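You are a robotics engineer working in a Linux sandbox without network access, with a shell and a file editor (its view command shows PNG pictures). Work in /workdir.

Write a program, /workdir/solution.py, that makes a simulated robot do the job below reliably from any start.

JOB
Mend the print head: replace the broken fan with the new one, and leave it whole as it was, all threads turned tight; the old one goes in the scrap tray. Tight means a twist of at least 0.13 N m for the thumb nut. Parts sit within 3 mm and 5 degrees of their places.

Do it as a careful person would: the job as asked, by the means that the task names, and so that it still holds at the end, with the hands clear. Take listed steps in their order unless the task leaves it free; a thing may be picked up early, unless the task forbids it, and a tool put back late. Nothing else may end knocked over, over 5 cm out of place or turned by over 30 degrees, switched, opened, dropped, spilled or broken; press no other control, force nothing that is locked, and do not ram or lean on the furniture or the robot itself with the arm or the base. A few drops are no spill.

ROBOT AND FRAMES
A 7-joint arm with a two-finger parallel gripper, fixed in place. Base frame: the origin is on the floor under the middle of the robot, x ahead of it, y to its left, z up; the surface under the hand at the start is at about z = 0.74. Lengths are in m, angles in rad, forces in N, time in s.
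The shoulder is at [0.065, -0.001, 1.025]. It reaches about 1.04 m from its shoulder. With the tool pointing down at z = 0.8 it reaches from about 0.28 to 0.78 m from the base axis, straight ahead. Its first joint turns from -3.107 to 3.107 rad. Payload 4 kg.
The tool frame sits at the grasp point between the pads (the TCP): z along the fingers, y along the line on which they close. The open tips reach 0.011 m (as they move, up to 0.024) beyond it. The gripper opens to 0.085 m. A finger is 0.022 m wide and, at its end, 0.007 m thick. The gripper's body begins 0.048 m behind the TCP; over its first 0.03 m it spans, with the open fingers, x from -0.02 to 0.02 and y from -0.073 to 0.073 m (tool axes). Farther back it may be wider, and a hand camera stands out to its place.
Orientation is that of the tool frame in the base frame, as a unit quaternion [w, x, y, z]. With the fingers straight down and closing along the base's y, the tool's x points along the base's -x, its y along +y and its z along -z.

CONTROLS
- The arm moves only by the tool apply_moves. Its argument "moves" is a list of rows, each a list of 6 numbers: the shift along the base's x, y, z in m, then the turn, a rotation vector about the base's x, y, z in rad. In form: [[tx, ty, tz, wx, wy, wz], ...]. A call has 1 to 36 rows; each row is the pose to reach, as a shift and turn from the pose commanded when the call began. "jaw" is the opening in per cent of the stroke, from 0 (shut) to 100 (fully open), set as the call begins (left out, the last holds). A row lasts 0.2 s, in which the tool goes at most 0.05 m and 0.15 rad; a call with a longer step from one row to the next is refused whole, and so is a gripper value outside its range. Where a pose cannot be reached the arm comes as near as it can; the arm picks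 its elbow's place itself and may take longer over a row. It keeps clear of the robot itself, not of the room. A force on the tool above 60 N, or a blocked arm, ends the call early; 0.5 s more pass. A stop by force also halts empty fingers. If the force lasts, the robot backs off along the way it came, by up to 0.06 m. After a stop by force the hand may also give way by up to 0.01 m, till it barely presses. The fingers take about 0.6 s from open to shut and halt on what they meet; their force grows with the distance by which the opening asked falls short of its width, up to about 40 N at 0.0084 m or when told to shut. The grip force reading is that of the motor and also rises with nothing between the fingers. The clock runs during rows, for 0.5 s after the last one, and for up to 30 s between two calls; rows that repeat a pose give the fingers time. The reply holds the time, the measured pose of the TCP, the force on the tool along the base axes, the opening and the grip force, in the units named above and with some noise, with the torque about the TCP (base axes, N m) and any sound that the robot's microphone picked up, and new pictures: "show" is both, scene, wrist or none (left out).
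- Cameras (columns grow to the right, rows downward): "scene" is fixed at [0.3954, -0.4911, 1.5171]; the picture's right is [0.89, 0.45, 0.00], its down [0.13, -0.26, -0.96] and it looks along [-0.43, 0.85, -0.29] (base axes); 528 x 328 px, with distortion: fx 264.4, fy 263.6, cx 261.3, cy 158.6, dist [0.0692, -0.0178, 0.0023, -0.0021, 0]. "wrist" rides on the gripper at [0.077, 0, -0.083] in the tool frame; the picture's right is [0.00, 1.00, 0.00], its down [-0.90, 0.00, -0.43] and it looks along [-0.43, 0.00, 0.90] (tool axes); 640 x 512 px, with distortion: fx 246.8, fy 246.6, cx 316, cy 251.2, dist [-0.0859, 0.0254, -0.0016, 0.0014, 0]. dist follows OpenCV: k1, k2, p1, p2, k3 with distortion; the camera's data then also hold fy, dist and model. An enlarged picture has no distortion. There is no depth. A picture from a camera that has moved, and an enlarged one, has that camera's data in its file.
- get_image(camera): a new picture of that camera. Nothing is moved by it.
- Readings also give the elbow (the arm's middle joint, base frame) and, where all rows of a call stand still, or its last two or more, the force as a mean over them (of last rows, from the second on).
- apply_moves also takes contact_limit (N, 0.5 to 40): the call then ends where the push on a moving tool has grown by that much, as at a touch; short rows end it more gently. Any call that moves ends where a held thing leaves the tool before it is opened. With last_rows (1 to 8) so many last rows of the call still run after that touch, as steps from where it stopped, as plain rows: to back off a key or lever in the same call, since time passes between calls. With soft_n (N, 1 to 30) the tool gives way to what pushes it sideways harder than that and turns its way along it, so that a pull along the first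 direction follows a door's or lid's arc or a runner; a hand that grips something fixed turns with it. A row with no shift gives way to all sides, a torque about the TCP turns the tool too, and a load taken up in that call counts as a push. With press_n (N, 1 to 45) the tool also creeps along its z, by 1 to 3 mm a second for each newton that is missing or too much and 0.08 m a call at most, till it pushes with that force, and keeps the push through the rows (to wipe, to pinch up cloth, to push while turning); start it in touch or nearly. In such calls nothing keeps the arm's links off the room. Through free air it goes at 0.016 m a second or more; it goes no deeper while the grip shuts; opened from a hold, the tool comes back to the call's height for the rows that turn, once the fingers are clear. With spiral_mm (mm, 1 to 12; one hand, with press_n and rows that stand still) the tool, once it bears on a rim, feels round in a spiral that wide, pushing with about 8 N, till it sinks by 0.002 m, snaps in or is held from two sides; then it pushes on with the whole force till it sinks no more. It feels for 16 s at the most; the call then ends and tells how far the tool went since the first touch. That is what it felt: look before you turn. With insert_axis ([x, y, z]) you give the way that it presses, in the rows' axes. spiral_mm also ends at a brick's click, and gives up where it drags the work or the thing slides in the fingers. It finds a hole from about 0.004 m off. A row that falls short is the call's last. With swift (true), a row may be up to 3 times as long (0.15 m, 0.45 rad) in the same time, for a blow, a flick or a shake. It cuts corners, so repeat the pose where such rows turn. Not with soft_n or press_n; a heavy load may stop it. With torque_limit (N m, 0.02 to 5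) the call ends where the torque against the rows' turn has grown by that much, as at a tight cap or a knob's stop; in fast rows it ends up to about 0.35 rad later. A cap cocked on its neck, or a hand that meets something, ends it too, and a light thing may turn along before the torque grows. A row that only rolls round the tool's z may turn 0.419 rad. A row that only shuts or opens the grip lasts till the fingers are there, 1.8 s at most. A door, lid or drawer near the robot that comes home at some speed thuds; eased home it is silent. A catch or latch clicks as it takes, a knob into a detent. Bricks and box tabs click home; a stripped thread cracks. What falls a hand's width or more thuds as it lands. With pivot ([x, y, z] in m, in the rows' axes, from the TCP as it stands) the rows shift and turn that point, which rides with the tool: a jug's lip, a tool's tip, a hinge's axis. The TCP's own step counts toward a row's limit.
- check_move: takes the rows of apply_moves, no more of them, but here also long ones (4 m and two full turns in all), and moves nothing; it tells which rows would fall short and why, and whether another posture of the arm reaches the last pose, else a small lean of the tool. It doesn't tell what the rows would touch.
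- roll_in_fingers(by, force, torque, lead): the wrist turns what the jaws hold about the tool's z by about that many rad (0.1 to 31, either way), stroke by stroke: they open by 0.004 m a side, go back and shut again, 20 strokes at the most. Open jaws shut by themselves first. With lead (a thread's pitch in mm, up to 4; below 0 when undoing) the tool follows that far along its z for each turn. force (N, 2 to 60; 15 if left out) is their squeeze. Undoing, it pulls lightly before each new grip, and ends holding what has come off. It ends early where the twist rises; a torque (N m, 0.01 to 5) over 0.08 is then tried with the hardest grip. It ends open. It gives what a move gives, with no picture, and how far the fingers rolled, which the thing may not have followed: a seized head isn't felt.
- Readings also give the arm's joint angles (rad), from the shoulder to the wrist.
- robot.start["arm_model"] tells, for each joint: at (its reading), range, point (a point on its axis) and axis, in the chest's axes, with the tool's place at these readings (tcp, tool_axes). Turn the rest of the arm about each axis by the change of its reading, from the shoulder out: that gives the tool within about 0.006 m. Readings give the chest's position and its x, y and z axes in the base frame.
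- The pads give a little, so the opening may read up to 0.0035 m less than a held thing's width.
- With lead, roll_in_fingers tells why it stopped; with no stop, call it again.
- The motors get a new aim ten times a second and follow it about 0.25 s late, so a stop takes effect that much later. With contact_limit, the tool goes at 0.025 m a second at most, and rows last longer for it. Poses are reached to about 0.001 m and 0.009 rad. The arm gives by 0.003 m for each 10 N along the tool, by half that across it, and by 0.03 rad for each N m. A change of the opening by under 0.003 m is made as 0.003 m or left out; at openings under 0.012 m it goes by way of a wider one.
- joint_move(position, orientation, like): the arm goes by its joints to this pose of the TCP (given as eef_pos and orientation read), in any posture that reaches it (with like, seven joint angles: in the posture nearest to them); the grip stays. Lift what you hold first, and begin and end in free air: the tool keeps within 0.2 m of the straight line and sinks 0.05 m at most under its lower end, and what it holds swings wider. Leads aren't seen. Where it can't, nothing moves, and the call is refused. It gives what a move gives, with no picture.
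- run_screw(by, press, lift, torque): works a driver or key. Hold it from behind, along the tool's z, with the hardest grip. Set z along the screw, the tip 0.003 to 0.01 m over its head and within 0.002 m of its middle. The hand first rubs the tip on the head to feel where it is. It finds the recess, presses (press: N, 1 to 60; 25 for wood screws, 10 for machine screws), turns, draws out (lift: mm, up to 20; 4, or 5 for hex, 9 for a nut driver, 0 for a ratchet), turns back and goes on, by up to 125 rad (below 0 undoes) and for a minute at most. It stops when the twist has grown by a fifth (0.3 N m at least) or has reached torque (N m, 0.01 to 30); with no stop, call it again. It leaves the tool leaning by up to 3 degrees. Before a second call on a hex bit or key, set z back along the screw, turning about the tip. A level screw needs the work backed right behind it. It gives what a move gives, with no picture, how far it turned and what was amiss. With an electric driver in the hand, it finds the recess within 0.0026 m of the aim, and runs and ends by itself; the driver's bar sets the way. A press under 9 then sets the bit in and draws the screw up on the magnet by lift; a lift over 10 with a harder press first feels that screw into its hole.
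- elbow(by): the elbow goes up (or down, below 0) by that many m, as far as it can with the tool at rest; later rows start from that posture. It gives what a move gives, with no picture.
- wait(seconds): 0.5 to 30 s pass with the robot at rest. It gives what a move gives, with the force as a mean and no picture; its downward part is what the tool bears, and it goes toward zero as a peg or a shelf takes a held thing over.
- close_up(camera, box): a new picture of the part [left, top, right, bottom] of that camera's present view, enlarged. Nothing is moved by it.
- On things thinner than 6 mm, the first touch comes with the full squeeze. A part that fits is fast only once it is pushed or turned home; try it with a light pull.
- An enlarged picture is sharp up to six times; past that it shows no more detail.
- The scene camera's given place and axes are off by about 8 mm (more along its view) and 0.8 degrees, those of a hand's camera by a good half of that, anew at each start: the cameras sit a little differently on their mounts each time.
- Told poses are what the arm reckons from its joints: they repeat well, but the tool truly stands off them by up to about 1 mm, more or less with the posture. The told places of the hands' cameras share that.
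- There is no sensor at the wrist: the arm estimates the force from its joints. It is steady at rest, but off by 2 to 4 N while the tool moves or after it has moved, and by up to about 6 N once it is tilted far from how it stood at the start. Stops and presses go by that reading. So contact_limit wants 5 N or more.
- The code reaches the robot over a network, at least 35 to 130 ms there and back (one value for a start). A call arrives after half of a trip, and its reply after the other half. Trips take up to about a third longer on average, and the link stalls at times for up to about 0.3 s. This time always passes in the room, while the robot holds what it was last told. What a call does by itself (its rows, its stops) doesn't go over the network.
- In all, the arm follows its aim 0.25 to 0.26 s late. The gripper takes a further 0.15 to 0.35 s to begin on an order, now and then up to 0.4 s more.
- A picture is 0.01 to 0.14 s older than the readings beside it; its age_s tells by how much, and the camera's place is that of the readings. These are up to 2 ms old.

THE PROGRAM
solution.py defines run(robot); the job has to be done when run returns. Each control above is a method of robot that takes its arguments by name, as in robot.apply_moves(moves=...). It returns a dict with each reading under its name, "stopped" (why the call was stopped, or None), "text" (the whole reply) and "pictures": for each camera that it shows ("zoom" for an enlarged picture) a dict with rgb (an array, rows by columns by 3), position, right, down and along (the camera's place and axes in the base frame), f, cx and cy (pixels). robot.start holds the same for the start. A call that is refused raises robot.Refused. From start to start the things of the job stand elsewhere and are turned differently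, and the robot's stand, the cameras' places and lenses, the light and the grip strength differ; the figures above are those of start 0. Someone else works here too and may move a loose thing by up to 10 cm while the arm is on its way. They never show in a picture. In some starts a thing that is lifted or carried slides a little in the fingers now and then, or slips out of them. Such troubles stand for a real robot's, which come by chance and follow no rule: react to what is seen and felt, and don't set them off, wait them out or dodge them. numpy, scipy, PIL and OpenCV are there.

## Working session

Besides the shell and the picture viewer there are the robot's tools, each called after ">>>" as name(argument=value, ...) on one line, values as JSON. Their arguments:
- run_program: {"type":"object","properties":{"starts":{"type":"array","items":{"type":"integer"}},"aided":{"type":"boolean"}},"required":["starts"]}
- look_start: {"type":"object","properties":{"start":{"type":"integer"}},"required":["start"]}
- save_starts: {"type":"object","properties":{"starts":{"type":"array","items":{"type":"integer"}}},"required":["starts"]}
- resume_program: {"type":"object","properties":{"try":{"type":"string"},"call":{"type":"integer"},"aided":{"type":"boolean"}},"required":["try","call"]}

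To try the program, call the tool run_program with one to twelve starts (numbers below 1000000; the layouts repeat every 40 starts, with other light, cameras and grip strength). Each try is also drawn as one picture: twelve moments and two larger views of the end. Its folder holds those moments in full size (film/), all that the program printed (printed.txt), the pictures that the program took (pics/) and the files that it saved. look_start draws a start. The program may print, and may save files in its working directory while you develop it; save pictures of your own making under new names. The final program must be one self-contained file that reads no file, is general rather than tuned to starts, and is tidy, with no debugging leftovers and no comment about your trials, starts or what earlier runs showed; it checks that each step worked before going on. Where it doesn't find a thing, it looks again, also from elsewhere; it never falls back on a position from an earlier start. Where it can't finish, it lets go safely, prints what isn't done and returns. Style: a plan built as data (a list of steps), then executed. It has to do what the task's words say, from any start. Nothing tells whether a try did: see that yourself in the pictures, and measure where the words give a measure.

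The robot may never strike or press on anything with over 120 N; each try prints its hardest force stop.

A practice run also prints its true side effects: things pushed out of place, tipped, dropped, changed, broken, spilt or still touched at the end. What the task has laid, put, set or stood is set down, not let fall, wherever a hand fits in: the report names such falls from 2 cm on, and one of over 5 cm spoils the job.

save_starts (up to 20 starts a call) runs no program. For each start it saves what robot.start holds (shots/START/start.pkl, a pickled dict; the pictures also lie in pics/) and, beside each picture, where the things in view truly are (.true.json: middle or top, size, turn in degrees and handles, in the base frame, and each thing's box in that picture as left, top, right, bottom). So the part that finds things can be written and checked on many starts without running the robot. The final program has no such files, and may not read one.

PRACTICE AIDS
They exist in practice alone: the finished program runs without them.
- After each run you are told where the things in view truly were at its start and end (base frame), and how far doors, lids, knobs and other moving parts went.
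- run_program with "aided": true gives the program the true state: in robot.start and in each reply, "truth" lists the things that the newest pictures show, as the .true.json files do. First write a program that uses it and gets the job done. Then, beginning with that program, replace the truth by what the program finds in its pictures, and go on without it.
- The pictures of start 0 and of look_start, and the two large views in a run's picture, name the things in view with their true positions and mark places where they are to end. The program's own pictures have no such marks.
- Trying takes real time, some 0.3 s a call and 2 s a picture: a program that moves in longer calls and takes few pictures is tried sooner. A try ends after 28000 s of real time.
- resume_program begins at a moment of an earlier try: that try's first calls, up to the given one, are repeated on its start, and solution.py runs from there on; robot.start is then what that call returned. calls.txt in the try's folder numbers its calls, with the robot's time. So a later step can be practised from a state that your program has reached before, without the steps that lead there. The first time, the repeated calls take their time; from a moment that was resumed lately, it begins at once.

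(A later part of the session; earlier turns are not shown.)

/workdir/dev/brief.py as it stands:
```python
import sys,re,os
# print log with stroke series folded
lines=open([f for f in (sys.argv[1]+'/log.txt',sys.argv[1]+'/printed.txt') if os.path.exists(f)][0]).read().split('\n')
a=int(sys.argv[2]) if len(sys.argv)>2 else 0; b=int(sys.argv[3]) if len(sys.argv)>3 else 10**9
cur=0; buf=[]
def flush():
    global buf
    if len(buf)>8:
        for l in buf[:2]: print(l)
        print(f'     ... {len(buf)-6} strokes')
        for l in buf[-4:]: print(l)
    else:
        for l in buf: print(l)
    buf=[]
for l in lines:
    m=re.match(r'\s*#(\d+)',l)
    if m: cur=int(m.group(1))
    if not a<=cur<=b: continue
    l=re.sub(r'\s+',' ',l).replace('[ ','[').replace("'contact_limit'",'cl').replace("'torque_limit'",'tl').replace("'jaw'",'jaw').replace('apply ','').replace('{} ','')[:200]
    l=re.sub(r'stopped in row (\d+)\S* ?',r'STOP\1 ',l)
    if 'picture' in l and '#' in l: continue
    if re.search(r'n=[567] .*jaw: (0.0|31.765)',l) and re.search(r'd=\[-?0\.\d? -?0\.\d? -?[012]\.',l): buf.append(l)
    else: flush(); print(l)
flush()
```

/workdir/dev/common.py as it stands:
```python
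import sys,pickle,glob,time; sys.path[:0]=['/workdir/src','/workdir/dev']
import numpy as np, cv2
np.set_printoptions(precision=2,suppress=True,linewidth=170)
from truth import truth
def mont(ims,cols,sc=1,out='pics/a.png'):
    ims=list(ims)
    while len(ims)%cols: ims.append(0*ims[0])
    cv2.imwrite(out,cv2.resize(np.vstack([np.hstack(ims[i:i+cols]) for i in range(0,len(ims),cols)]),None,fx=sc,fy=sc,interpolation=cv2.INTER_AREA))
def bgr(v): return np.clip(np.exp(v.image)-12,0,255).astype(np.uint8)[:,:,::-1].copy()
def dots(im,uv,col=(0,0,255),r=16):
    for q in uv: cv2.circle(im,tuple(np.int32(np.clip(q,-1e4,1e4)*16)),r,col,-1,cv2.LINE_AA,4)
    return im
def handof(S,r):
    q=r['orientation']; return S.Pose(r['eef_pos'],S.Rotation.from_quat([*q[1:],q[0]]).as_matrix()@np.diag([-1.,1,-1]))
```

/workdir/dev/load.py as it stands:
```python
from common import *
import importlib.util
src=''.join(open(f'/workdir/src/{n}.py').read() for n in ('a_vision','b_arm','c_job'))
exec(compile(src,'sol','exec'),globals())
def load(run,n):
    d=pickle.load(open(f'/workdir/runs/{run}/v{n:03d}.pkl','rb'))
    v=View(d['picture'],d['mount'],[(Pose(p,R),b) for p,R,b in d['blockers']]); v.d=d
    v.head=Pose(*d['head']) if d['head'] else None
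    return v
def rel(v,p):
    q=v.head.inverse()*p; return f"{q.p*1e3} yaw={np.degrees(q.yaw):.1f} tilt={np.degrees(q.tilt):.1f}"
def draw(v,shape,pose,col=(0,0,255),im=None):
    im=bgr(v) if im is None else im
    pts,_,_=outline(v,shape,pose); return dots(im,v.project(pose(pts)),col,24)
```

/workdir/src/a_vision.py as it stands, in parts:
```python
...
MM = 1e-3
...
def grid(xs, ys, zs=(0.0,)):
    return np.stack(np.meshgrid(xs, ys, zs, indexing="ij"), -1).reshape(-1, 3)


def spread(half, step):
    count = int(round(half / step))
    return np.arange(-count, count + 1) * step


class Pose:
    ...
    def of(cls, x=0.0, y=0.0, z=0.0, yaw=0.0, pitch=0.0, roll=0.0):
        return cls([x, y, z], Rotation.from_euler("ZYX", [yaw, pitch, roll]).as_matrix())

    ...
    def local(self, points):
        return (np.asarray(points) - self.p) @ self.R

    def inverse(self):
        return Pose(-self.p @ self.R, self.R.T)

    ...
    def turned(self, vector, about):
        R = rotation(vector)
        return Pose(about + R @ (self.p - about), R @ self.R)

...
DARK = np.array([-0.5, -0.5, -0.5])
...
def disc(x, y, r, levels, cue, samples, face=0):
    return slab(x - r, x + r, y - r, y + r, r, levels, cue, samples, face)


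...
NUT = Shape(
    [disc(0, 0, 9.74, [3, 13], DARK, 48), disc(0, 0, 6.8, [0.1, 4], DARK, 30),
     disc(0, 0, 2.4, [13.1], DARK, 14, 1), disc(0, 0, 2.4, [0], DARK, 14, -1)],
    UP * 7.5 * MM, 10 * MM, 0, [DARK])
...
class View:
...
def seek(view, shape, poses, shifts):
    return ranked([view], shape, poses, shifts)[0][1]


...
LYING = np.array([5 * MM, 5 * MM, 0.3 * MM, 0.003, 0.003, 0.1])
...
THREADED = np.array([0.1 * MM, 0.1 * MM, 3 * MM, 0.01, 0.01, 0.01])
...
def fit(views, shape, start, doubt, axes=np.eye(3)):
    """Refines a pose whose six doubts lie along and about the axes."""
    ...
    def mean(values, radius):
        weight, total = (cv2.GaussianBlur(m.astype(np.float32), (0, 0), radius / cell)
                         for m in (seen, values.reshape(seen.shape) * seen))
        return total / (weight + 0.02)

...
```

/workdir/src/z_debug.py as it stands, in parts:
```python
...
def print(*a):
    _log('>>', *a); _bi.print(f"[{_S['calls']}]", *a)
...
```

```bash
cd /workdir && python3 dev/brief.py runs/024_start7 330 412 | grep -v glimpse | cut -c1-220
```

```text
 #330 650s n=4 d=[0. 0. 10.] {cl: 20} -> [-154. -23.8 36.2] w=20.0 F=[-0.4, 0.7, -0.4] Tz=-0.03 j3=0.0 j5=-0.0 j6=1.0 j7=0.3 
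 #331 652s n=9 d=[97.3 -91.7 74.8] -> [-19.5 -20.2 110.1] w=20.0 F=[-0.2, 0.4, -0.1] Tz=-0.05 j3=0.1 j5=-0.1 j6=1.2 j7=0.2 
 fit v069 NUT share=1.00 [-19.7 -21.5 83. ] yaw=25.0 tilt=0.8 in hand [1.3 -0.1 -27.1] tilt=0.8 (was [-0.1 0.2 -25.7])
 fit v069 NUT share=1.00 [-19.7 -21.5 83.1] yaw=25.0 tilt=0.8 in hand [1.3 -0.1 -27. ] tilt=0.9 (was [-0.1 0.2 -25.7])
 #333 654s n=3 d=[1.3 0.6 -6.5] {cl: 12} -> [-19.6 -19. 103.8] w=20.0 F=[-0.2, 0.1, 0.5] Tz=-0.01 j3=0.1 j5=-0.1 j6=1.2 j7=0.2 
 #334 656s n=6 d=[0. 0. -13.4] {cl: 6} -> [-19.7 -18.7 95.1] w=20.0 F=[-0.8, 0.2, 1.3] Tz=-0.13 j3=0.1 j5=-0.1 j6=1.2 j7=0.2 STOP6 the force on the tool changed by as much a 
 #335 659s n=12 d=[-0.2 -1.6 -0.8] -> [-18.7 -19.5 95.2] w=20.0 F=[0.4, -1.0, 2.5] Tz=-0.14 j3=0.4 j5=-0.3 j6=1.2 j7=-1.1 
 #336 660s n=2 d=[0. 0. 2.5] -> [-18.7 -19.9 96. ] w=20.0 F=[0.3, -1.1, 0.1] Tz=-0.07 j3=0.4 j5=-0.3 j6=1.2 j7=-1.1 
 #337 661s n=1 d=[0. 0. -2.5] -> [-18.6 -19.5 95.2] w=20.0 F=[-0.1, -1.7, 1.2] Tz=0.0 j3=0.4 j5=-0.3 j6=1.2 j7=-1.1 
 #338 662s n=2 d=[0. 0. 0.] {jaw: 32.941} -> [-18.5 -19.5 94.2] w=28.4 F=[-0.3, -1.6, -0.1] Tz=-0.08 j3=0.4 j5=-0.3 j6=1.2 j7=-1.1 
 #339 664s n=5 d=[-0.8 -0.3 48. ] -> [-18.8 -20.8 142.6] w=28.4 F=[-1.6, 0.1, -0.1] Tz=-0.1 j3=0.4 j5=-0.3 j6=1.3 j7=-1.1 
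 #340 667s n=13 d=[-0. 1.2 -1.2] {jaw: np.float64(32.235)} -> [-19.8 -20.1 140.9] w=28.4 F=[-1.2, 0.0, -0.9] Tz=0.03 j3=0.1 j5=-0.1 j6=1.3 j7=0.2 
 fit v070 NUT share=0.18 [-20. -20. 66.2] yaw=0.0 tilt=0.0
 #342 669s n=3 d=[-33.4 -22. 78.9] {jaw: 100.0} -> [-27.8 -59. 219.9] w=85.3 F=[-1.2, -0.6, -1.5] Tz=0.03 j3=0.1 j5=-0.1 j6=1.4 j7=0.1 
 #351 678s n=13 d=[59.5 9.1 -73.4] {jaw: 100.0} -> [8. -10.4 146.6] w=85.3 F=[0.8, 1.4, 0.3] Tz=-0.02 j3=0.4 j5=-0.3 j6=1.4 j7=-1.2 
 #353 681s n=12 d=[-0.1 -0. -0. ] {jaw: 100.0} -> [7.5 -10.5 146.4] w=85.3 F=[0.2, -1.0, 0.6] Tz=0.02 j3=0.1 j5=-0.1 j6=1.4 j7=0.2 
 #354 684s n=11 d=[-0.1 -0. -0. ] {jaw: 100.0} -> [7.9 -10. 146.5] w=85.3 F=[0.4, -2.2, -0.4] Tz=0.0 j3=-0.1 j5=0.1 j6=1.4 j7=1.3 
 examine [73, 79, 80] NUT share=0.56 merit=22 [20.6 -0.3 68.7] yaw=0.3 tilt=97.4 centre=[13.2 -1. 67.8] | truth [(array([-12.2, -12.9, 69.9]), 95), (array([-95. , -34.8, 6.9]), 0)]
 #356 689s n=12 d=[0.5 0.8 1.2] {jaw: 100.0} -> [7.2 -8.7 148.3] w=85.3 F=[-0.2, -0.6, 0.3] Tz=0.01 j3=0.1 j5=-0.1 j6=1.4 j7=-0.1 
 #357 692s n=11 d=[0.4 0.7 1. ] {jaw: 100.0} -> [7. -9.2 148.8] w=85.3 F=[-0.3, 0.1, 0.2] Tz=-0.12 j3=0.4 j5=-0.3 j6=1.4 j7=-1.1 
 #359 695s n=12 d=[0.1 0. -0. ] {jaw: 100.0} -> [7.4 -8.5 149.1] w=85.3 F=[0.1, 0.1, 0.7] Tz=-0.15 j3=0.1 j5=-0.1 j6=1.4 j7=0.2 
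 #360 698s n=11 d=[0.1 0. -0. ] {jaw: 100.0} -> [7.3 -8.7 148.6] w=85.3 F=[-0.6, 0.1, -0.7] Tz=-0.06 j3=-0.1 j5=0.1 j6=1.4 j7=1.3 
 examine [76, 81, 82] NUT share=0.56 merit=26 [5. -4.9 72.3] yaw=-10.5 tilt=78.6 centre=[10.4 -9.9 73.8] | truth [(array([-12.2, -12.9, 69.9]), 95), (array([-95. , -34.8, 6.9]), 0)]
 #362 702s n=12 d=[-6.4 1.2 0.4] {jaw: 100.0} -> [2.2 -12.4 148.3] w=85.3 F=[-0.2, -0.1, -1.7] Tz=-0.1 j3=0.2 j5=-0.1 j6=1.4 j7=-0.0 
 #363 705s n=11 d=[-5.3 1. 0.3] {jaw: 100.0} -> [-2.7 -15.3 149.4] w=85.3 F=[-0.3, -0.4, -0.9] Tz=-0.03 j3=0.4 j5=-0.3 j6=1.4 j7=-1.1 
 #365 708s n=12 d=[0. -0. -0.] {jaw: 100.0} -> [-2.4 -14.8 149.9] w=85.3 F=[0.6, -0.1, 1.0] Tz=-0.01 j3=0.1 j5=-0.1 j6=1.3 j7=0.2 
 #366 711s n=11 d=[0. -0. -0.] {jaw: 100.0} -> [-2.9 -15.1 149.5] w=85.3 F=[-1.0, 0.1, 0.6] Tz=0.01 j3=-0.1 j5=0.1 j6=1.3 j7=1.2 
 examine [77, 83, 84] NUT share=0.58 merit=24 [10.7 -12.4 70.6] yaw=-103.8 tilt=136.8 centre=[6.7 -9.2 65.1] | truth [(array([-12.2, -12.9, 69.9]), 95), (array([-95. , -34.8, 6.9]), 0)]
 #368 714s n=3 d=[-7. -30.2 20.6] {jaw: 100.0} -> [13.6 -41.7 170.1] w=85.3 F=[-1.3, 0.0, -2.1] Tz=0.02 j3=-0.1 j5=0.1 j6=1.3 j7=1.2 
 #377 721s n=12 d=[1.6 22.4 -8.9] {jaw: 100.0} -> [-0.3 -24.4 161.3] w=85.3 F=[1.2, -0.4, 0.6] Tz=-0.07 j3=0.2 j5=-0.2 j6=1.4 j7=-0.1 
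 #378 724s n=11 d=[1.3 18.6 -7.4] {jaw: 100.0} -> [-12.7 -10.2 153.8] w=85.3 F=[-0.9, -2.1, 1.1] Tz=-0.02 j3=0.4 j5=-0.3 j6=1.4 j7=-1.1 
 #380 727s n=12 d=[-0.1 0. -0. ] {jaw: 100.0} -> [-12.8 -10.5 153.3] w=85.3 F=[-0.7, 0.3, 0.2] Tz=-0.12 j3=0.1 j5=-0.1 j6=1.4 j7=0.2 
 #381 730s n=11 d=[-0.1 0. -0. ] {jaw: 100.0} -> [-13. -10.2 152.9] w=85.3 F=[0.3, -0.7, -0.7] Tz=0.01 j3=-0.1 j5=0.1 j6=1.4 j7=1.3 
 examine [88, 93, 94] NUT share=0.61 merit=31 [-13.9 -5.2 64.2] yaw=42.7 tilt=56.4 centre=[-9.4 -9.5 68.4] | truth [(array([-12.2, -12.9, 69.9]), 95), (array([-95. , -34.8, 6.9]), 0)]
 placed front nut [-13.9 -5.2 64.2] yaw=-43.3 tilt=56.4
 grasp front nut w=19 yaw-easy=-2.11 pitch=0.20 roll=0.00 part tilt=0.98
 #383 735s n=15 d=[1.5 2.8 -9.3] {jaw: np.float64(32.235)} -> [-14.6 -7.4 144.7] w=27.5 F=[-0.1, 0.5, -0.4] Tz=0.01 j3=0.3 j5=-0.2 j6=1.2 j7=-0.4 
 #384 738s n=14 d=[1.3 2.4 -8. ] {jaw: np.float64(32.235)} -> [-15. -5. 136.6] w=27.5 F=[-0.2, -0.5, -0.1] Tz=-0.02 j3=0.6 j5=-0.4 j6=1.6 j7=-2.0 
 fit v095 NUT share=0.54 [-7.9 -6.8 64.2] yaw=-44.5 tilt=56.4
 #386 740s elbow n=1 d=[0. 0. 0.] {'by': 0.4} -> [-14.7 -4.6 136.8] w=27.5 F=[-0.6, -0.3, -0.1] Tz=0.05 j3=0.5 j5=-0.3 j6=1.6 j7=-2.0 
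 #387 744s n=19 d=[-33.3 -23. 83.2] {jaw: 100.0} -> [-21.6 -45.1 219.6] w=84.7 F=[-0.3, 0.3, -1.3] Tz=-0.12 j3=0.0 j5=-0.0 j6=1.4 j7=0.0 
 #397 751s n=13 d=[48. 4.4 -71.2] {jaw: 100.0} -> [8.9 -7.9 148.1] w=84.7 F=[-0.2, 0.6, 0.0] Tz=-0.1 j3=0.3 j5=-0.2 j6=1.4 j7=-1.2 
 #399 754s n=12 d=[0.1 0. 0.1] {jaw: 100.0} -> [8.9 -7.7 147.9] w=84.7 F=[0.8, -0.2, -0.4] Tz=0.02 j3=0.0 j5=-0.0 j6=1.4 j7=0.1 
 #400 757s n=11 d=[0. 0. 0.1] {jaw: 100.0} -> [9.2 -6.9 148.8] w=84.7 F=[0.3, -1.2, -1.2] Tz=-0.02 j3=-0.2 j5=0.2 j6=1.4 j7=1.2 
 examine [101, 105, 106] NUT share=0.59 merit=28 [4.2 -3.6 64.3] yaw=40.3 tilt=59.1 centre=[9. -7.8 68.2] | truth [(array([-12.2, -12.9, 69.9]), 95), (array([-95. , -34.8, 6.9]), 0)]
 #402 761s n=12 d=[-8.3 6.3 2.4] {jaw: 100.0} -> [-2.2 -8.8 151. ] w=84.7 F=[-2.1, -0.5, -0.1] Tz=-0.05 j3=0.1 j5=-0.1 j6=1.4 j7=-0.1 
 #403 763s n=11 d=[-6.9 5.2 2. ] {jaw: 100.0} -> [-10.5 -10.8 153.4] w=84.7 F=[-0.8, 0.8, -1.2] Tz=-0.11 j3=0.3 j5=-0.2 j6=1.4 j7=-1.2 
 #405 767s n=12 d=[0.2 0. -0.1] {jaw: 100.0} -> [-10.4 -10.2 153. ] w=84.7 F=[0.4, -0.2, 0.8] Tz=0.01 j3=0.0 j5=-0.0 j6=1.4 j7=0.1 
 #406 769s n=11 d=[0.2 0. -0.1] {jaw: 100.0} -> [-9.9 -10.3 152.6] w=84.7 F=[-1.9, -3.0, 0.4] Tz=-0.01 j3=-0.2 j5=0.2 j6=1.4 j7=1.2 
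 examine [97, 107, 108] NUT share=0.67 merit=44 [-15.1 -15.7 73.8] yaw=50.5 tilt=104.3 centre=[-10. -10.6 72. ] | truth [(array([-12.2, -12.9, 69.9]), 95), (array([-95. , -34.8, 6.9]), 0)]
 placed front nut [-15.1 -15.7 73.8] yaw=45.0 tilt=104.3
 grasp front nut w=19 yaw-easy=-0.57 pitch=-0.10 roll=0.00 part tilt=1.82
 #408 774s n=17 d=[7.1 -0.4 -13. ] {jaw: np.float64(32.235)} -> [-3.9 -5.4 139.5] w=27.3 F=[0.2, -0.4, 1.0] Tz=0.01 j3=0.1 j5=-0.1 j6=1.6 j7=-0.5 
 fit v109 NUT share=0.88 [-14.7 -14.7 73.8] yaw=44.9 tilt=104.2
 placed front nut [-14.7 -14.7 73.8] yaw=44.9 tilt=104.2
 grasp front nut w=19 yaw-easy=-0.57 pitch=-0.10 roll=-0.00 part tilt=1.82
>> screw on the front thumb nut: the front nut did not run down its stud
 #410 776s n=3 d=[2. -0.1 19.9] -> [-3.5 -4.1 159.8] w=27.3 F=[-0.1, -0.3, -0.6] Tz=-0.03 j3=0.1 j5=-0.1 j6=1.6 j7=-0.5 
 grasp front nut w=19 yaw-easy=-0.57 pitch=-0.10 roll=-0.00 part tilt=1.82
 #411 777s n=2 d=[-1.1 0.6 -19.8] {jaw: np.float64(32.235)} -> [-4.3 -4.1 139.7] w=27.3 F=[-1.0, -0.2, 1.2] Tz=-0.07 j3=0.1 j5=-0.1 j6=1.6 j7=-0.5 
 fit v110 NUT share=0.85 [-14.4 -14.9 73.9] yaw=45.6 tilt=104.2
 placed front nut [-14.4 -14.9 73.9] yaw=45.6 tilt=104.2
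 grasp front nut w=19 yaw-easy=-0.56 pitch=-0.10 roll=-0.00 part tilt=1.82
```

```bash
cd /workdir && cat > dev/inhand.py <<'E'
from load import *
import re,os
def items(prefixes,shape='NUT'):
    out=[]
    for run in sorted(os.listdir('runs')):
        if run[:3] not in prefixes or not os.path.exists(f'runs/{run}/log.txt'): continue
        seen=set()
        for l in open(f'runs/{run}/log.txt'):
            m=re.search(r'fit v(\d+) '+shape+r' share=(\S+) .* in hand \[(.*?)\] tilt=(\S+) \(was \[(.*?)\]',l)
            if m and m.group(1) not in seen:
                seen.add(m.group(1)); out.append((run,int(m.group(1)),float(m.group(2)),np.array(m.group(3).split(),float),float(m.group(4)),np.array(m.group(5).split(),float)))
    return out
def handp(v):
    r=v.d['reading']; q=r['orientation']; return Pose(r['eef_pos'],Rotation.from_quat([*q[1:],q[0]]).as_matrix()*[-1,1,-1])
if __name__=='__main__':
    for sh in ('NUT','GUARD','NEW_FAN'):
        print(sh)
        for pre in ('020','022','024'):
            it=[i for i in items([pre],sh) if i[4]<10]
            print(pre,' '.join(f"({(i[3]-i[5])[0]:.1f},{(i[3]-i[5])[2]:.1f})" for i in it))
E
python3 dev/inhand.py; cat > dev/t19.py <<'E'
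from inhand import *
ims=[]
for run,n in (('024_start5',66),('024_start8',157),('024_start6',153),('024_start7',69)):
    v=load(run,n); h=handp(v); pr=[i for i in items(['024']) if i[0]==run and i[1]==n][0]
    im=draw(v,NUT,h*Pose(pr[5]*MM,np.eye(3))); draw(v,NUT,h*Pose(pr[3]*MM,np.eye(3)),(0,255,0),im); ims.append(im)
mont(ims,2,1)
E
python3 dev/t19.py
```

```text
NUT
020 (0.0,-2.1) (-0.8,-1.7) (0.4,-1.5) (8.4,-4.8) (8.1,-12.2) (-0.5,0.4) (0.1,-1.4) (0.3,-0.2) (0.2,-1.5) (0.3,-2.0) (0.5,-1.8) (0.5,-0.2) (-0.5,-0.1) (-1.0,-2.2) (0.9,-1.6) (2.2,-0.7) (0.5,-0.2) (2.5,-1.4) (0.9,-1.0) (7.2,-5.8) (8.4,-2.3) (0.6,-0.2) (-1.0,-0.2) (0.2,-1.9) (-0.3,-1.7) (0.5,-0.8) (-0.4,0.0) (0.9,-0.1)
022 (1.0,-2.9) (2.0,-2.3) (0.8,-2.7) (1.4,-4.3) (0.9,-2.7)
024 (2.0,-3.7) (0.8,-3.6) (0.9,-3.9) (2.3,-2.3) (2.8,-4.1) (1.2,-1.8) (1.8,1.1) (1.0,0.4) (2.7,-3.4) (1.4,-1.4) (2.4,-2.4) (2.4,-2.2) (2.0,-1.8) (1.8,-2.4) (2.7,-5.0) (2.0,-2.0) (0.3,0.5) (2.6,-2.0)
GUARD
020 (0.7,-1.3) (-4.5,5.3) (-6.1,10.9) (2.0,-3.1) (-0.6,2.0) (1.0,-0.9) (0.0,-5.2) (0.7,-0.8) (0.1,-6.9) (2.4,-3.8) (-1.8,1.5) (1.2,-1.3) (0.2,-0.8) (0.1,0.5)
022 (-0.7,-2.4)
024 (-1.0,1.6) (1.1,0.3) (-1.2,2.0) (0.9,-0.2) (-0.6,0.4) (0.4,-0.2) (1.7,-5.3)
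NEW_FAN
020 (0.6,-0.6) (-0.5,0.0) (0.4,0.1) (0.1,-0.4) (-0.5,-0.4) (0.8,-0.3)
022 
024 (-1.0,-0.4) (0.5,-0.2) (-0.1,-0.4) (0.3,0.2) (0.3,-0.8)
```

View /workdir/pics/a.png

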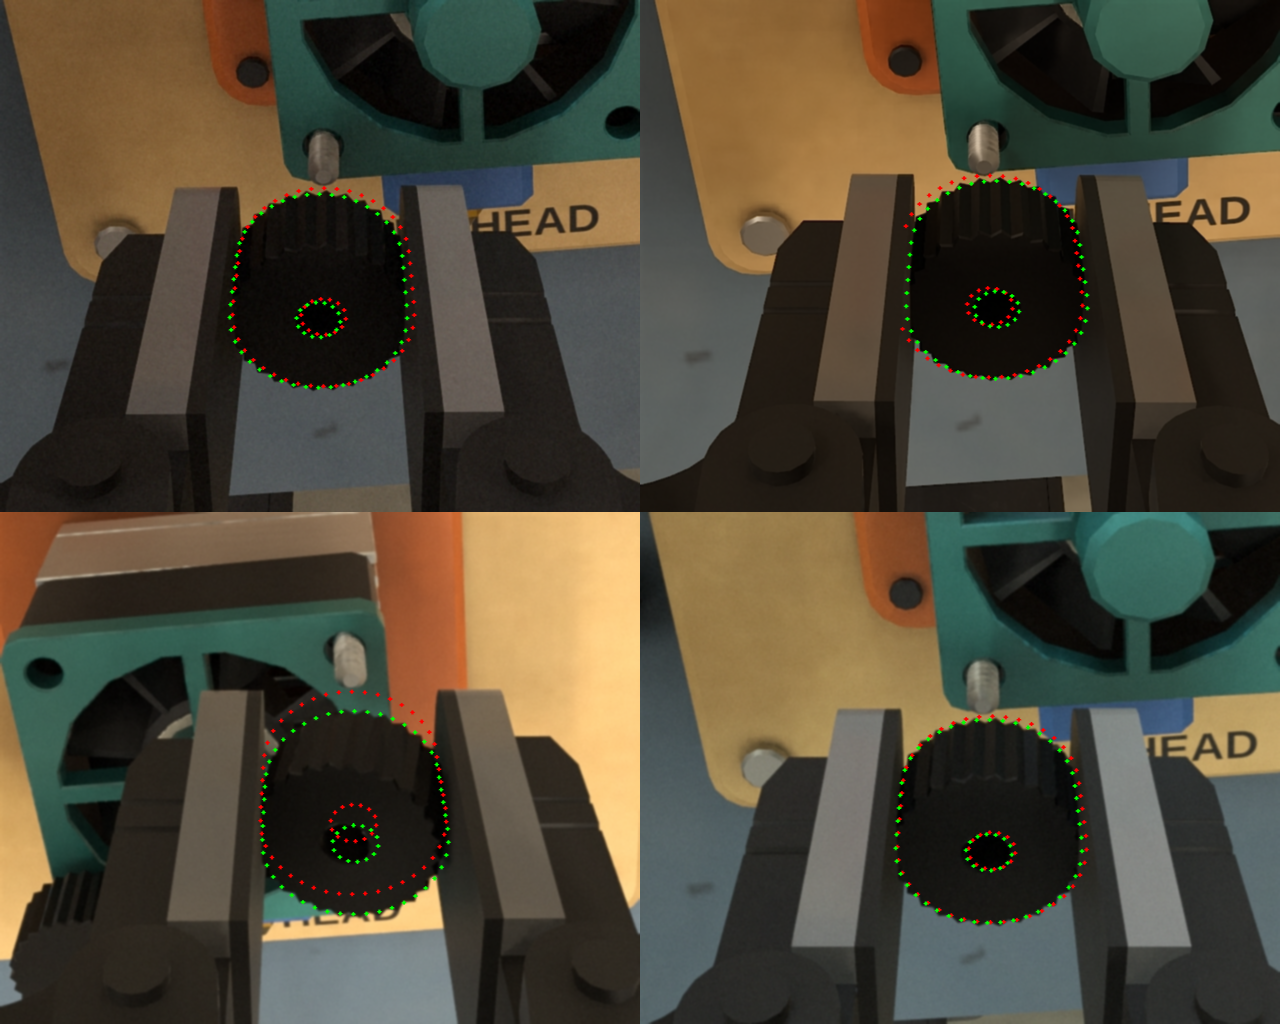

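```bash
cd /workdir && cat > dev/t20.py <<'E'
from inhand import *
names={'NUT':'thumb nut','GUARD':'fan guard','NEW_FAN':'new fan','OLD_FAN':'broken fan'}
mid={'NUT':6.5,'GUARD':8,'NEW_FAN':7.5,'OLD_FAN':7.5}
off={}
def offset(run):
    if run not in off:
        for n in range(3,12):
            v=load(run,n); t=[t for t in v.d['truth'] or [] if t['name']=='broken fan']
            if v.head and t: c=np.array(t[0]['centre'])
        off[run]=c-load(run,12).head([0,0,.0515])
    return off[run]
out=[]
for sh in names:
    print(sh)
    for run,n,share,got,tilt,was in items(['019','020','022','024'],sh):
        v=load(run,n); h=handp(v)
        t=[t for t in v.d['truth'] or [] if t['name']==names[sh]]
        if not t or tilt>12: continue
        t=min(t,key=lambda t:np.linalg.norm(np.array(t['centre'])-h.p))
        tr=h.local(np.array(t['centre'])-offset(run))*1e3-[0,0,mid[sh]]
        if np.linalg.norm(tr-was)>25: continue
        out.append((sh,run,n,tr,was,got,t.get('tilt')))
        if np.linalg.norm(tr-was)>1.6 or sh=='NUT' and run[:3]=='024': print(' ',run,n,'truth-prior',(tr-was).round(1),'tilt',t.get('tilt'),'fit-truth',(got-tr).round(1),'w',round(v.d['reading']['grip_width']*1e3,1))
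    d=np.array([o[3]-o[4] for o in out if o[0]==sh]); print(' median truth-prior',np.median(d,0),len(d), 'fit-truth median',np.median([o[5]-o[3] for o in out if o[0]==sh],0))
pickle.dump(out,open('dev/inhand.pkl','wb'))
E
python3 dev/t20.py
```

```text
NUT
  019_start2 47 truth-prior [1.1 0.4 1.2] tilt 0 fit-truth [ 0.3  0.3 -1.8] w 19.2
  019_start21 16 truth-prior [-1.1  1.3 -0.3] tilt 1 fit-truth [ 0.7  0.  -1.1] w 19.2
  019_start21 20 truth-prior [-2.5 -0.8  0.2] tilt 1 fit-truth [ 1.3  0.5 -0.8] w 19.2
  019_start21 43 truth-prior [-1.1 -0.8  1.4] tilt 1 fit-truth [ 1.2  0.7 -1.3] w 19.5
  019_start21 44 truth-prior [-1.2 -0.7  1.4] tilt 1 fit-truth [ 1.   1.  -0.6] w 19.2
  019_start33 41 truth-prior [-0.6  0.2  3.4] tilt 0 fit-truth [ 0.1 -0.4 -0.3] w 18.9
  019_start9 20 truth-prior [-1.9  0.1 -0.1] tilt 0 fit-truth [ 0.4  0.6 -1. ] w 19.1
  019_start9 45 truth-prior [0.  0.9 1.5] tilt 0 fit-truth [ 0.6 -0.4 -2.2] w 19.1
  019_start9 46 truth-prior [-1.1 -0.2  2.2] tilt 0 fit-truth [ 0.6 -0.1 -1.9] w 19.1
  019_start9 50 truth-prior [-0.7 -0.5  1.7] tilt 0 fit-truth [ 0.6  0.3 -1.3] w 19.1
  020_start10 20 truth-prior [-1.4  0.3 -1.1] tilt 0 fit-truth [ 0.6  0.2 -0.6] w 19.8
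  020_start24 16 truth-prior [-0.2  0.5 -1.8] tilt 0 fit-truth [ 0.5 -0.  -0.2] w 19.5
  020_start24 20 truth-prior [ 1.3  0.7 -1.3] tilt 0 fit-truth [-0.8 -0.1 -0.5] w 19.1
  020_start35 20 truth-prior [-1.7 -1.2 -1.3] tilt 0 fit-truth [ 0.7  0.3 -0.9] w 19.6
  020_start35 42 truth-prior [ 1.2 -1.   1.2] tilt 1 fit-truth [ 1.   1.5 -1.9] w 19.3
  020_start35 47 truth-prior [ 0.2 -1.8  0.5] tilt 0 fit-truth [ 0.3  1.3 -0.7] w 19.6
  020_start36 16 truth-prior [ 1.5  1.1 -0.9] tilt 0 fit-truth [ 1.  -1.  -0.5] w 19.2
  020_start36 54 truth-prior [-2.   0.1  0.2] tilt 0 fit-truth [ 1.   0.  -0.4] w 19.5
  020_start9 43 truth-prior [-0.8  0.1  1.5] tilt 0 fit-truth [ 0.4 -0.2 -1.5] w 19.9
  020_start9 51 truth-prior [ 0.2 -0.9  1.3] tilt 1 fit-truth [ 0.7  0.5 -1.4] w 19.9
  022_start8 16 truth-prior [-0.8  0.  -1.4] tilt 0 fit-truth [ 1.7  0.5 -1.3] w 19.6
  024_start3 16 truth-prior [ 0.4 -0.6 -2.3] tilt 0 fit-truth [ 1.6 -0.2 -1.4] w 19.2
  024_start5 27 truth-prior [-2.1  0.9 -0.4] tilt 0 fit-truth [ 2.9 -0.4 -3.2] w 18.7
  024_start5 31 truth-prior [-2.  -0.2 -1.5] tilt 0 fit-truth [ 2.9 -0.3 -2.4] w 19.7
  024_start5 66 truth-prior [-0.7 -0.5  0.4] tilt 1 fit-truth [ 3.  -0.1 -2.7] w 19.2
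  024_start6 39 truth-prior [ 0.7 -1.9 -0.9] tilt 0 fit-truth [ 2.1  1.7 -3.2] w 19.2
  024_start6 99 truth-prior [ 0.5 -0.2  0.4] tilt 1 fit-truth [ 0.7  0.4 -2.2] w 20.0
  024_start6 153 truth-prior [ 0.7 -0.7  2.9] tilt 11 fit-truth [ 1.1  0.9 -1.8] w 20.5
  024_start6 154 truth-prior [-0.8 -1.4  3.5] tilt 14 fit-truth [ 1.8  0.9 -3.1] w 20.8
  024_start7 16 truth-prior [ 1.4  0.9 -0.7] tilt 1 fit-truth [ 1.3 -0.  -2.7] w 19.1
  024_start7 69 truth-prior [-0.3 -0.5  0.6] tilt 1 fit-truth [ 1.7  0.2 -2. ] w 20.0
  024_start7 171 truth-prior [-0.3  0.1  0.9] tilt 1 fit-truth [ 2.7  0.2 -3.3] w 19.7
  024_start7 247 truth-prior [0.  0.8 1.7] tilt 1 fit-truth [ 2.4 -0.5 -3.9] w 19.1
  024_start7 298 truth-prior [-0.1  0.6  1.3] tilt 1 fit-truth [ 2.1 -0.8 -3.1] w 19.7
  024_start8 16 truth-prior [ 0.6 -0.1 -0.5] tilt 0 fit-truth [ 1.2  0.5 -1.9] w 19.6
  024_start8 91 truth-prior [ 0.3  0.2 -2.8] tilt 0 fit-truth [ 2.4 -0.2 -2.2] w 19.2
  024_start8 157 truth-prior [-0.8  0.4  0. ] tilt 1 fit-truth [ 2.8  0.4 -2. ] w 19.2
  024_start8 158 truth-prior [-2.8 -0.3  2.6] tilt 0 fit-truth [ 3.1  0.1 -2.1] w 19.2
  024_start8 165 truth-prior [-0.   0.5  0.9] tilt 1 fit-truth [ 2.6 -0.1 -2.9] w 19.2
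 median truth-prior [-0.27 -0.04  0.33] 112 fit-truth median [ 0.48  0.17 -0.92]
GUARD
  019_start2 24 truth-prior [-0.6 -0.7  1.5] tilt 0 fit-truth [-0.6  0.3 -0.1] w 14.4
  019_start21 24 truth-prior [-1.8 -0.4 -3.4] tilt 4 fit-truth [-0.9  1.1  1.8] w 14.8
  019_start33 24 truth-prior [-1.7 -0.2  1.4] tilt 0 fit-truth [ 1.8 -0.  -2.6] w 14.4
  019_start36 24 truth-prior [-1.7 -0.3  0.9] tilt 0 fit-truth [0.4 0.5 1. ] w 14.3
  019_start9 24 truth-prior [-1.1 -0.1  1.7] tilt 0 fit-truth [ 0.7  0.2 -1.4] w 14.5
  020_start10 24 truth-prior [-1.6  0.   1.7] tilt 0 fit-truth [ 2.3 -0.3 -3. ] w 14.4
  020_start10 37 truth-prior [-5.3  0.6  6.7] tilt 14 fit-truth [ 0.8 -0.4 -1.4] w 14.4
  020_start10 42 truth-prior [-7.2  0.7 12.5] tilt 16 fit-truth [ 1.1 -0.4 -1.6] w 14.4
  020_start24 24 truth-prior [-0.8 -0.4 -2.7] tilt 0 fit-truth [ 0.8  0.2 -2.5] w 14.5
  020_start35 28 truth-prior [-0.1 -0.6 -4.2] tilt 0 fit-truth [ 0.2  1.2 -2.7] w 14.4
  020_start36 31 truth-prior [-1.6  0.4  0.2] tilt 0 fit-truth [-0.2  0.7  1.3] w 14.3
  022_start1 44 truth-prior [-0.6  0.4 -2.3] tilt 0 fit-truth [-0.1  0.8 -0.1] w 14.5
  024_start8 154 truth-prior [ 0.5  0.4 -4.3] tilt 0 fit-truth [ 1.2  0.3 -1. ] w 14.4
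 median truth-prior [-0.47 -0.31  0.37] 34 fit-truth median [ 0.58 -0.06 -0.74]
NEW_FAN
  019_start33 35 truth-prior [ 0.  -0.2 -5.5] tilt 1 fit-truth [ 0.2  0.4 -0.7] w 49.9
  020_start35 36 truth-prior [-0.3 -1.8  1. ] tilt 0 fit-truth [ 0.4  0.8 -1.4] w 50.0
 median truth-prior [-0.01 -0.17  0.32] 19 fit-truth median [ 0.21  0.05 -0.62]
OLD_FAN
  019_start2 28 truth-prior [1.4 0.8 0.1] tilt 0 fit-truth [-0.1  0.4 -0.4] w 50.0
  019_start21 28 truth-prior [ 0.6  1.1 -5.9] tilt 0 fit-truth [-0.1  0.  -0.7] w 49.9
  019_start36 28 truth-prior [ 0.1  1.  -6. ] tilt 0 fit-truth [ 0.4 -0.3 -0.4] w 49.9
  020_start24 28 truth-prior [-0.1  0.8 -4.7] tilt 7 fit-truth [-0.3 -0.5 -0.8] w 50.0
  020_start35 32 truth-prior [-0.8 -1.7  1.2] tilt 0 fit-truth [ 1.   0.5 -1.5] w 50.0
  024_start5 48 truth-prior [0.7 0.8 1.3] tilt 0 fit-truth [-0.3  0.3 -0.7] w 49.9
  024_start8 112 truth-prior [-1.1 -0.5  1.7] tilt 0 fit-truth [ 0.8  0.1 -0.5] w 50.0
 median truth-prior [0.19 0.14 0.32] 20 fit-truth median [ 0.23  0.06 -0.53]
```

```bash
cd /workdir && cat > dev/t21.py <<'E'
import re,os,numpy as np
def P(l): return np.array(re.search(r'-> \[(.*?)\]',l).group(1).split(),float)
def F(l): return float(re.search(r'F=\[(.*?)\]',l).group(1).split(',')[2])
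for run in sorted(os.listdir('runs')):
    if run[:3] not in ('018','019','020','022','024') or not os.path.exists(f'runs/{run}/log.txt'): continue
    L=[l for l in open(f'runs/{run}/log.txt')]
    for i,l in enumerate(L):
        if re.search(r'n=2 d=\[ ?0\. +0\. +2\.5\]',l) and 'n=12' in L[i-1]:
            z0,z1,z2=P(L[i-2])[2],P(L[i-1])[2],P(l)[2]
            nxt=next((x for x in L[i:i+14] if 'fit' in x or '>>' in x),'').strip()
            zo=P(L[i+2])[2]
            print(run,'spiral' if 'spiral' in L[i-2] else '      ',f"touch {z0} turned {z1} F {F(L[i-1])} tug {z2} F {F(l)} rise {z2-z1:.1f} open {zo} lag {zo+2.5-z2:.1f}",re.search(r'w=\S+',l).group(0),re.sub(r'\s+',' ',nxt)[:75])
E
python3 dev/t21.py; diff <(grep -A4 '^NUT = ' src_v2/a_vision.py) <(grep -A4 '^NUT = ' src/a_vision.py)
```

```text
020_start10        touch 92.9 turned 92.6 F 5.2 tug 92.7 F 0.5 rise 0.1 open 91.7 lag 1.5 w=19.4 fit v051 NUT share=0.97 [-19.8 -20. 67.2] yaw=0.1 tilt=0.3
020_start10        touch 93.6 turned 93.4 F 5.3 tug 93.4 F 1.5 rise 0.0 open 92.9 lag 2.0 w=19.4 fit v076 NUT share=0.87 [20.2 20. 67.9] yaw=0.0 tilt=0.2
020_start2        touch 94.0 turned 94.0 F 2.6 tug 94.1 F -3.2 rise 0.1 open 92.9 lag 1.3 w=19.2 fit v044 NUT share=1.00 [-19.9 -19.9 66.5] yaw=0.1 tilt=0.3
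020_start2        touch 94.6 turned 94.5 F 3.9 tug 94.5 F -2.0 rise 0.0 open 93.5 lag 1.5 w=19.2 fit v076 NUT share=0.87 [20.2 20.1 67.3] yaw=0.1 tilt=0.4
020_start24        touch 92.8 turned 92.6 F 3.6 tug 92.6 F -0.6 rise 0.0 open 92.6 lag 2.5 w=19.1 fit v039 NUT share=1.00 [-19.8 -20. 67.4] yaw=-0.1 tilt=0.5
020_start24        touch 93.1 turned 92.9 F 4.7 tug 92.9 F 0.9 rise 0.0 open 92.7 lag 2.3 w=19.5 fit v043 NUT share=0.90 [20.3 20.1 67.5] yaw=0.1 tilt=0.3
020_start35 spiral touch 92.4 turned 92.1 F 2.4 tug 92.1 F -2.8 rise 0.0 open 90.8 lag 1.2 w=19.3 fit v043 NUT share=1.00 [-19.9 -19.9 67.2] yaw=-0.1 tilt=0.2
020_start35        touch 93.2 turned 93.0 F 0.9 tug 92.9 F -0.8 rise -0.1 open 92.7 lag 2.3 w=19.3 fit v048 NUT share=0.87 [20.2 20. 67.5] yaw=0.1 tilt=0.0
020_start36        touch 92.9 turned 92.6 F 2.7 tug 92.6 F -3.0 rise 0.0 open 92.7 lag 2.6 w=18.9 fit v051 NUT share=0.98 [-20. -20. 67.3] yaw=0.1 tilt=0.2
020_start36        touch 93.1 turned 92.7 F 1.9 tug 92.7 F -2.0 rise 0.0 open 92.9 lag 2.7 w=19.2 fit v055 NUT share=0.87 [19.9 20.1 66.8] yaw=0.1 tilt=0.5
020_start9        touch 95.2 turned 94.2 F 0.2 tug 96.9 F 0.3 rise 2.7 open 106.1 lag 11.7 w=19.9 >> screw on the front thumb nut: the front nut does not catch the thread
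020_start9        touch 93.5 turned 93.2 F 3.1 tug 93.2 F -3.4 rise 0.0 open 92.9 lag 2.2 w=19.9 fit v044 NUT share=1.00 [-20. -20. 67.] yaw=0.1 tilt=0.2
020_start9        touch 93.9 turned 93.6 F 3.7 tug 93.6 F -2.1 rise 0.0 open 92.6 lag 1.5 w=19.9 fit v052 NUT share=0.92 [20.2 20. 67.1] yaw=0.0 tilt=0.3
024_start5        touch 95.9 turned 96.1 F 1.7 tug 97.1 F -0.9 rise 1.0 open 94.9 lag 0.3 w=19.2 fit v067 NUT share=0.21 [-20.1 -20. 67. ] yaw=-0.0 tilt=0.0
024_start6        touch 95.6 turned 93.3 F -2.4 tug 93.3 F -6.2 rise 0.0 open 93.4 lag 2.6 w=20.0 fit v100 NUT share=0.94 [-19.7 -20.1 67.2] yaw=0.0 tilt=0.4
024_start6        touch 92.6 turned 92.3 F 3.8 tug 94.0 F 0.9 rise 1.7 open 103.6 lag 12.1 w=20.8 >> screw on the rear thumb nut: the rear nut does not catch the thread
024_start6 spiral touch 87.8 turned 88.0 F 2.6 tug 89.2 F 0.2 rise 1.2 open 87.3 lag 0.6 w=18.9 fit v155 NUT share=0.79 [20.3 20. 67.8] yaw=-0.1 tilt=0.4
024_start7        touch 95.1 turned 95.2 F 2.5 tug 96.0 F 0.1 rise 0.8 open 94.2 lag 0.7 w=20.0 fit v070 NUT share=0.18 [-20. -20. 66.2] yaw=0.0 tilt=0.0
024_start7        touch 95.5 turned 95.5 F 1.6 tug 96.3 F -0.9 rise 0.8 open 94.5 lag 0.7 w=19.1 fit v172 NUT share=0.18 [-20. -20. 65.5] yaw=-0.0 tilt=0.1
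024_start7 spiral touch 92.3 turned 92.3 F 3.0 tug 92.3 F 0.2 rise 0.0 open 91.5 lag 1.7 w=19.1 fit v248 NUT share=0.98 [-20. -20.1 67.4] yaw=-0.0 tilt=0.2
024_start7        touch 95.8 turned 95.7 F 2.5 tug 96.5 F -1.2 rise 0.8 open 94.7 lag 0.7 w=19.7 fit v299 NUT share=0.40 [20. 20. 76.3] yaw=-0.0 tilt=0.5
024_start8        touch 96.1 turned 95.8 F 0.7 tug 97.6 F -0.8 rise 1.8 open 107.7 lag 12.6 w=19.2 >> screw on the front thumb nut: the front nut does not catch the thread
024_start8 spiral touch 93.2 turned 93.0 F 3.5 tug 93.0 F -2.0 rise 0.0 open 92.9 lag 2.4 w=19.2 fit v159 NUT share=0.97 [-20. -20. 68.1] yaw=0.0 tilt=0.2
024_start8 spiral touch 93.1 turned 92.9 F 3.1 tug 92.9 F -2.2 rise 0.0 open 91.8 lag 1.4 w=19.2 fit v166 NUT share=0.90 [20. 19.9 67.6] yaw=0.0 tilt=0.3
2,3c2,3
<     [disc(0, 0, 9.74, [4, 13], DARK, 48), disc(0, 0, 7.3, [0.3, 5], DARK, 30),
<      disc(0, 0, 2.4, [13.2], DARK, 14, 1), disc(0, 0, 2.4, [0], DARK, 14, -1)],
---
>     [disc(0, 0, 9.74, [3, 13], DARK, 48), disc(0, 0, 6.8, [0.1, 4], DARK, 30),
>      disc(0, 0, 2.4, [13.1], DARK, 14, 1), disc(0, 0, 2.4, [0], DARK, 14, -1)],
```

```bash
cd /workdir && cat > dev/t22.py <<'E'
from inhand import *
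ims=[]
for run,n in (('024_start8',87),('024_start8',74),('024_start8',72),('024_start6',25)):
    v=load(run,n); im=np.clip(255*(v.d['picture']['rgb'][:,:,::-1]/255.)**0.55,0,255).astype(np.uint8)
    ims.append(cv2.resize(im[96:416,120:520],None,fx=1.6,fy=1.6,interpolation=cv2.INTER_CUBIC))
mont(ims,2,1)
E
python3 dev/t22.py
```

```text
(no output)
```

View /workdir/pics/a.png

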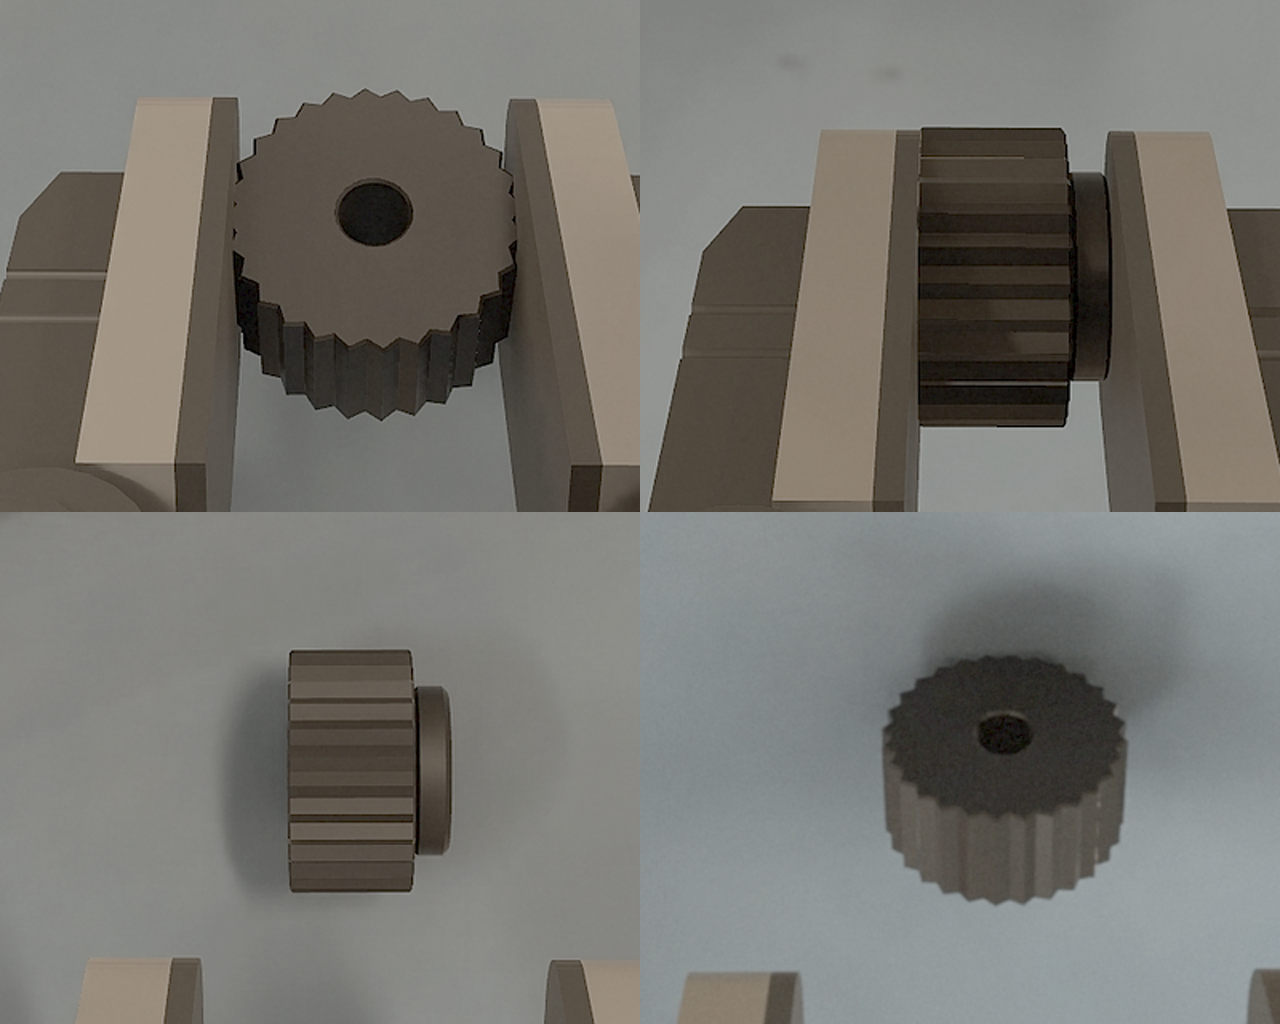

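```bash
cd /workdir && cat > dev/t23.py <<'E'
from inhand import *
data=pickle.load(open('dev/inhand.pkl','rb'))
def nut(r): return NUT._replace(pieces=[disc(0,0,r,[3,13],DARK,48),*NUT.pieces[1:]])
def mg(v,shape,grip,doubt,sym):
    hand=handp(v); guess,tips=hand*grip,hand([0,0,-.018])
    swings = spread(0.3, 0.06) if sym else [0.0]
    poses=[guess.turned(hand.R[:,1]*s,tips) for s in swings]
    shifts=grid([0],[0],np.arange(-12,7,1.)*MM)@hand.R.T
    m=max((fit([v],shape,s,doubt,hand.R) for s in (guess,seek(v,shape,poses,shifts))),key=lambda m:m.merit)
    return (hand.inverse()*m.pose),m.share
N=[(d,load(d[1],d[2])) for d in data if d[0]=='NUT' and abs(d[3]-d[4])[0]<3]
for r in (9.74,9.5):
  for dx in (2,0.3,0.15):
    E=[]
    for d,v in N:
        g,sh=mg(v,nut(r),Pose(np.r_[0,d[4][1:]]*MM,np.eye(3)),np.array([dx*MM,MM,3*MM,.01,.05,.02]),0); E.append([*(g.p*1e3-d[3]),sh])
    E=np.array(E); print(r,dx,'mean',E.mean(0),'sd',E.std(0),'max',abs(E[:,:3]).max(0),'minshare',E[:,3].min())
print('prior only', np.std([d[3] for d,v in N],0),np.mean([d[3] for d,v in N],0))
E
python3 dev/t23.py
```

```text
9.74 2 mean [ 2.27  0.23 -2.7   0.99] sd [0.57 0.47 0.64 0.03] max [3.29 1.73 4.3 ] minshare 0.8225806451612904
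9.74 0.3 mean [ 1.21  0.19 -1.53  0.96] sd [0.7  0.46 0.65 0.05] max [2.9  1.56 3.52] minshare 0.7258064516129032
9.74 0.15 mean [ 0.51  0.14 -0.78  0.93] sd [0.91 0.47 0.81 0.08] max [2.65 1.42 2.76] minshare 0.6612903225806451
9.5 2 mean [ 0.67  0.2  -0.69  0.99] sd [0.6  0.46 0.66 0.03] max [1.73 1.62 2.26] minshare 0.8225806451612904
9.5 0.3 mean [ 0.51  0.19 -0.52  0.99] sd [0.62 0.45 0.61 0.02] max [1.94 1.6  2.25] minshare 0.8387096774193549
9.5 0.15 mean [ 0.4   0.18 -0.41  0.98] sd [0.78 0.45 0.74 0.03] max [2.28 1.59 2.32] minshare 0.7903225806451613
prior only [0.87 0.63 1.24] [ -0.43   0.1  -25.57]
```

```bash
cd /workdir && cat > dev/t24.py <<'E'
from inhand import *
def nut(r): return NUT._replace(pieces=[disc(0,0,r,[3,13],DARK,48),*NUT.pieces[1:]])
rows=[]
for run in sorted(os.listdir('runs')):
    if run[:3] not in ('020','024') or not os.path.exists(f'runs/{run}/log.txt'): continue
    for l in open(f'runs/{run}/log.txt'):
        m=re.search(r'fit v(\d+) NUT share=(\S+) \[(.*?)\] yaw=(\S+) tilt=(\S+)$',l.strip())
        if m and float(m.group(2))>0.78:
            p=np.array(m.group(3).split(),float); t=float(m.group(5))
            if 5<t<85 or t>95: continue
            kind='lying' if t>5 else 'mat' if p[2]<5 else 'stud'
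            v=load(run,int(m.group(1))); pose=v.head*Pose.of(*p*MM,np.radians(float(m.group(4))),np.radians(t))
            res=[fit([v],nut(r),pose,THREADED if kind=='stud' else LYING) for r in (9.74,9.6,9.5)]
            rows.append((kind,[x.share for x in res],[v.head.local(x.pose.p)[2]*1e3 for x in res]))
for k in ('mat','stud','lying'):
    a=np.array([r[1] for r in rows if r[0]==k]); z=np.array([r[2] for r in rows if r[0]==k]); print(k,len(a),a.mean(0),a.min(0),np.median(z[z[:,0]<64.5],0))
E
python3 dev/t24.py
```

```text
mat 64 [0.99 0.99 0.98] [0.92 0.95 0.86] [0.03 0.26 0.39]
stud 90 [0.91 0.92 0.91] [0.77 0.77 0.73] [63.34 63.44 63.54]
lying 26 [0.94 0.93 0.91] [0.81 0.82 0.81] [56.72 56.95 57.13]
```

```bash
cd /workdir && cat > dev/t25.py <<'E'
from load import *
ims=[]
for run,ns in (('024_start5',(71,76,77)),('024_start7',(88,93,94)),('024_start5',(129,132,133))):
  for n in ns:
    v=load(run,n); im=np.clip(255*(v.d['picture']['rgb'][:,:,::-1]/255.)**0.7,0,255).astype(np.uint8)
    ims.append(im)
mont(ims,3,0.7)
E
python3 dev/t25.py
```

```text
(no output)
```

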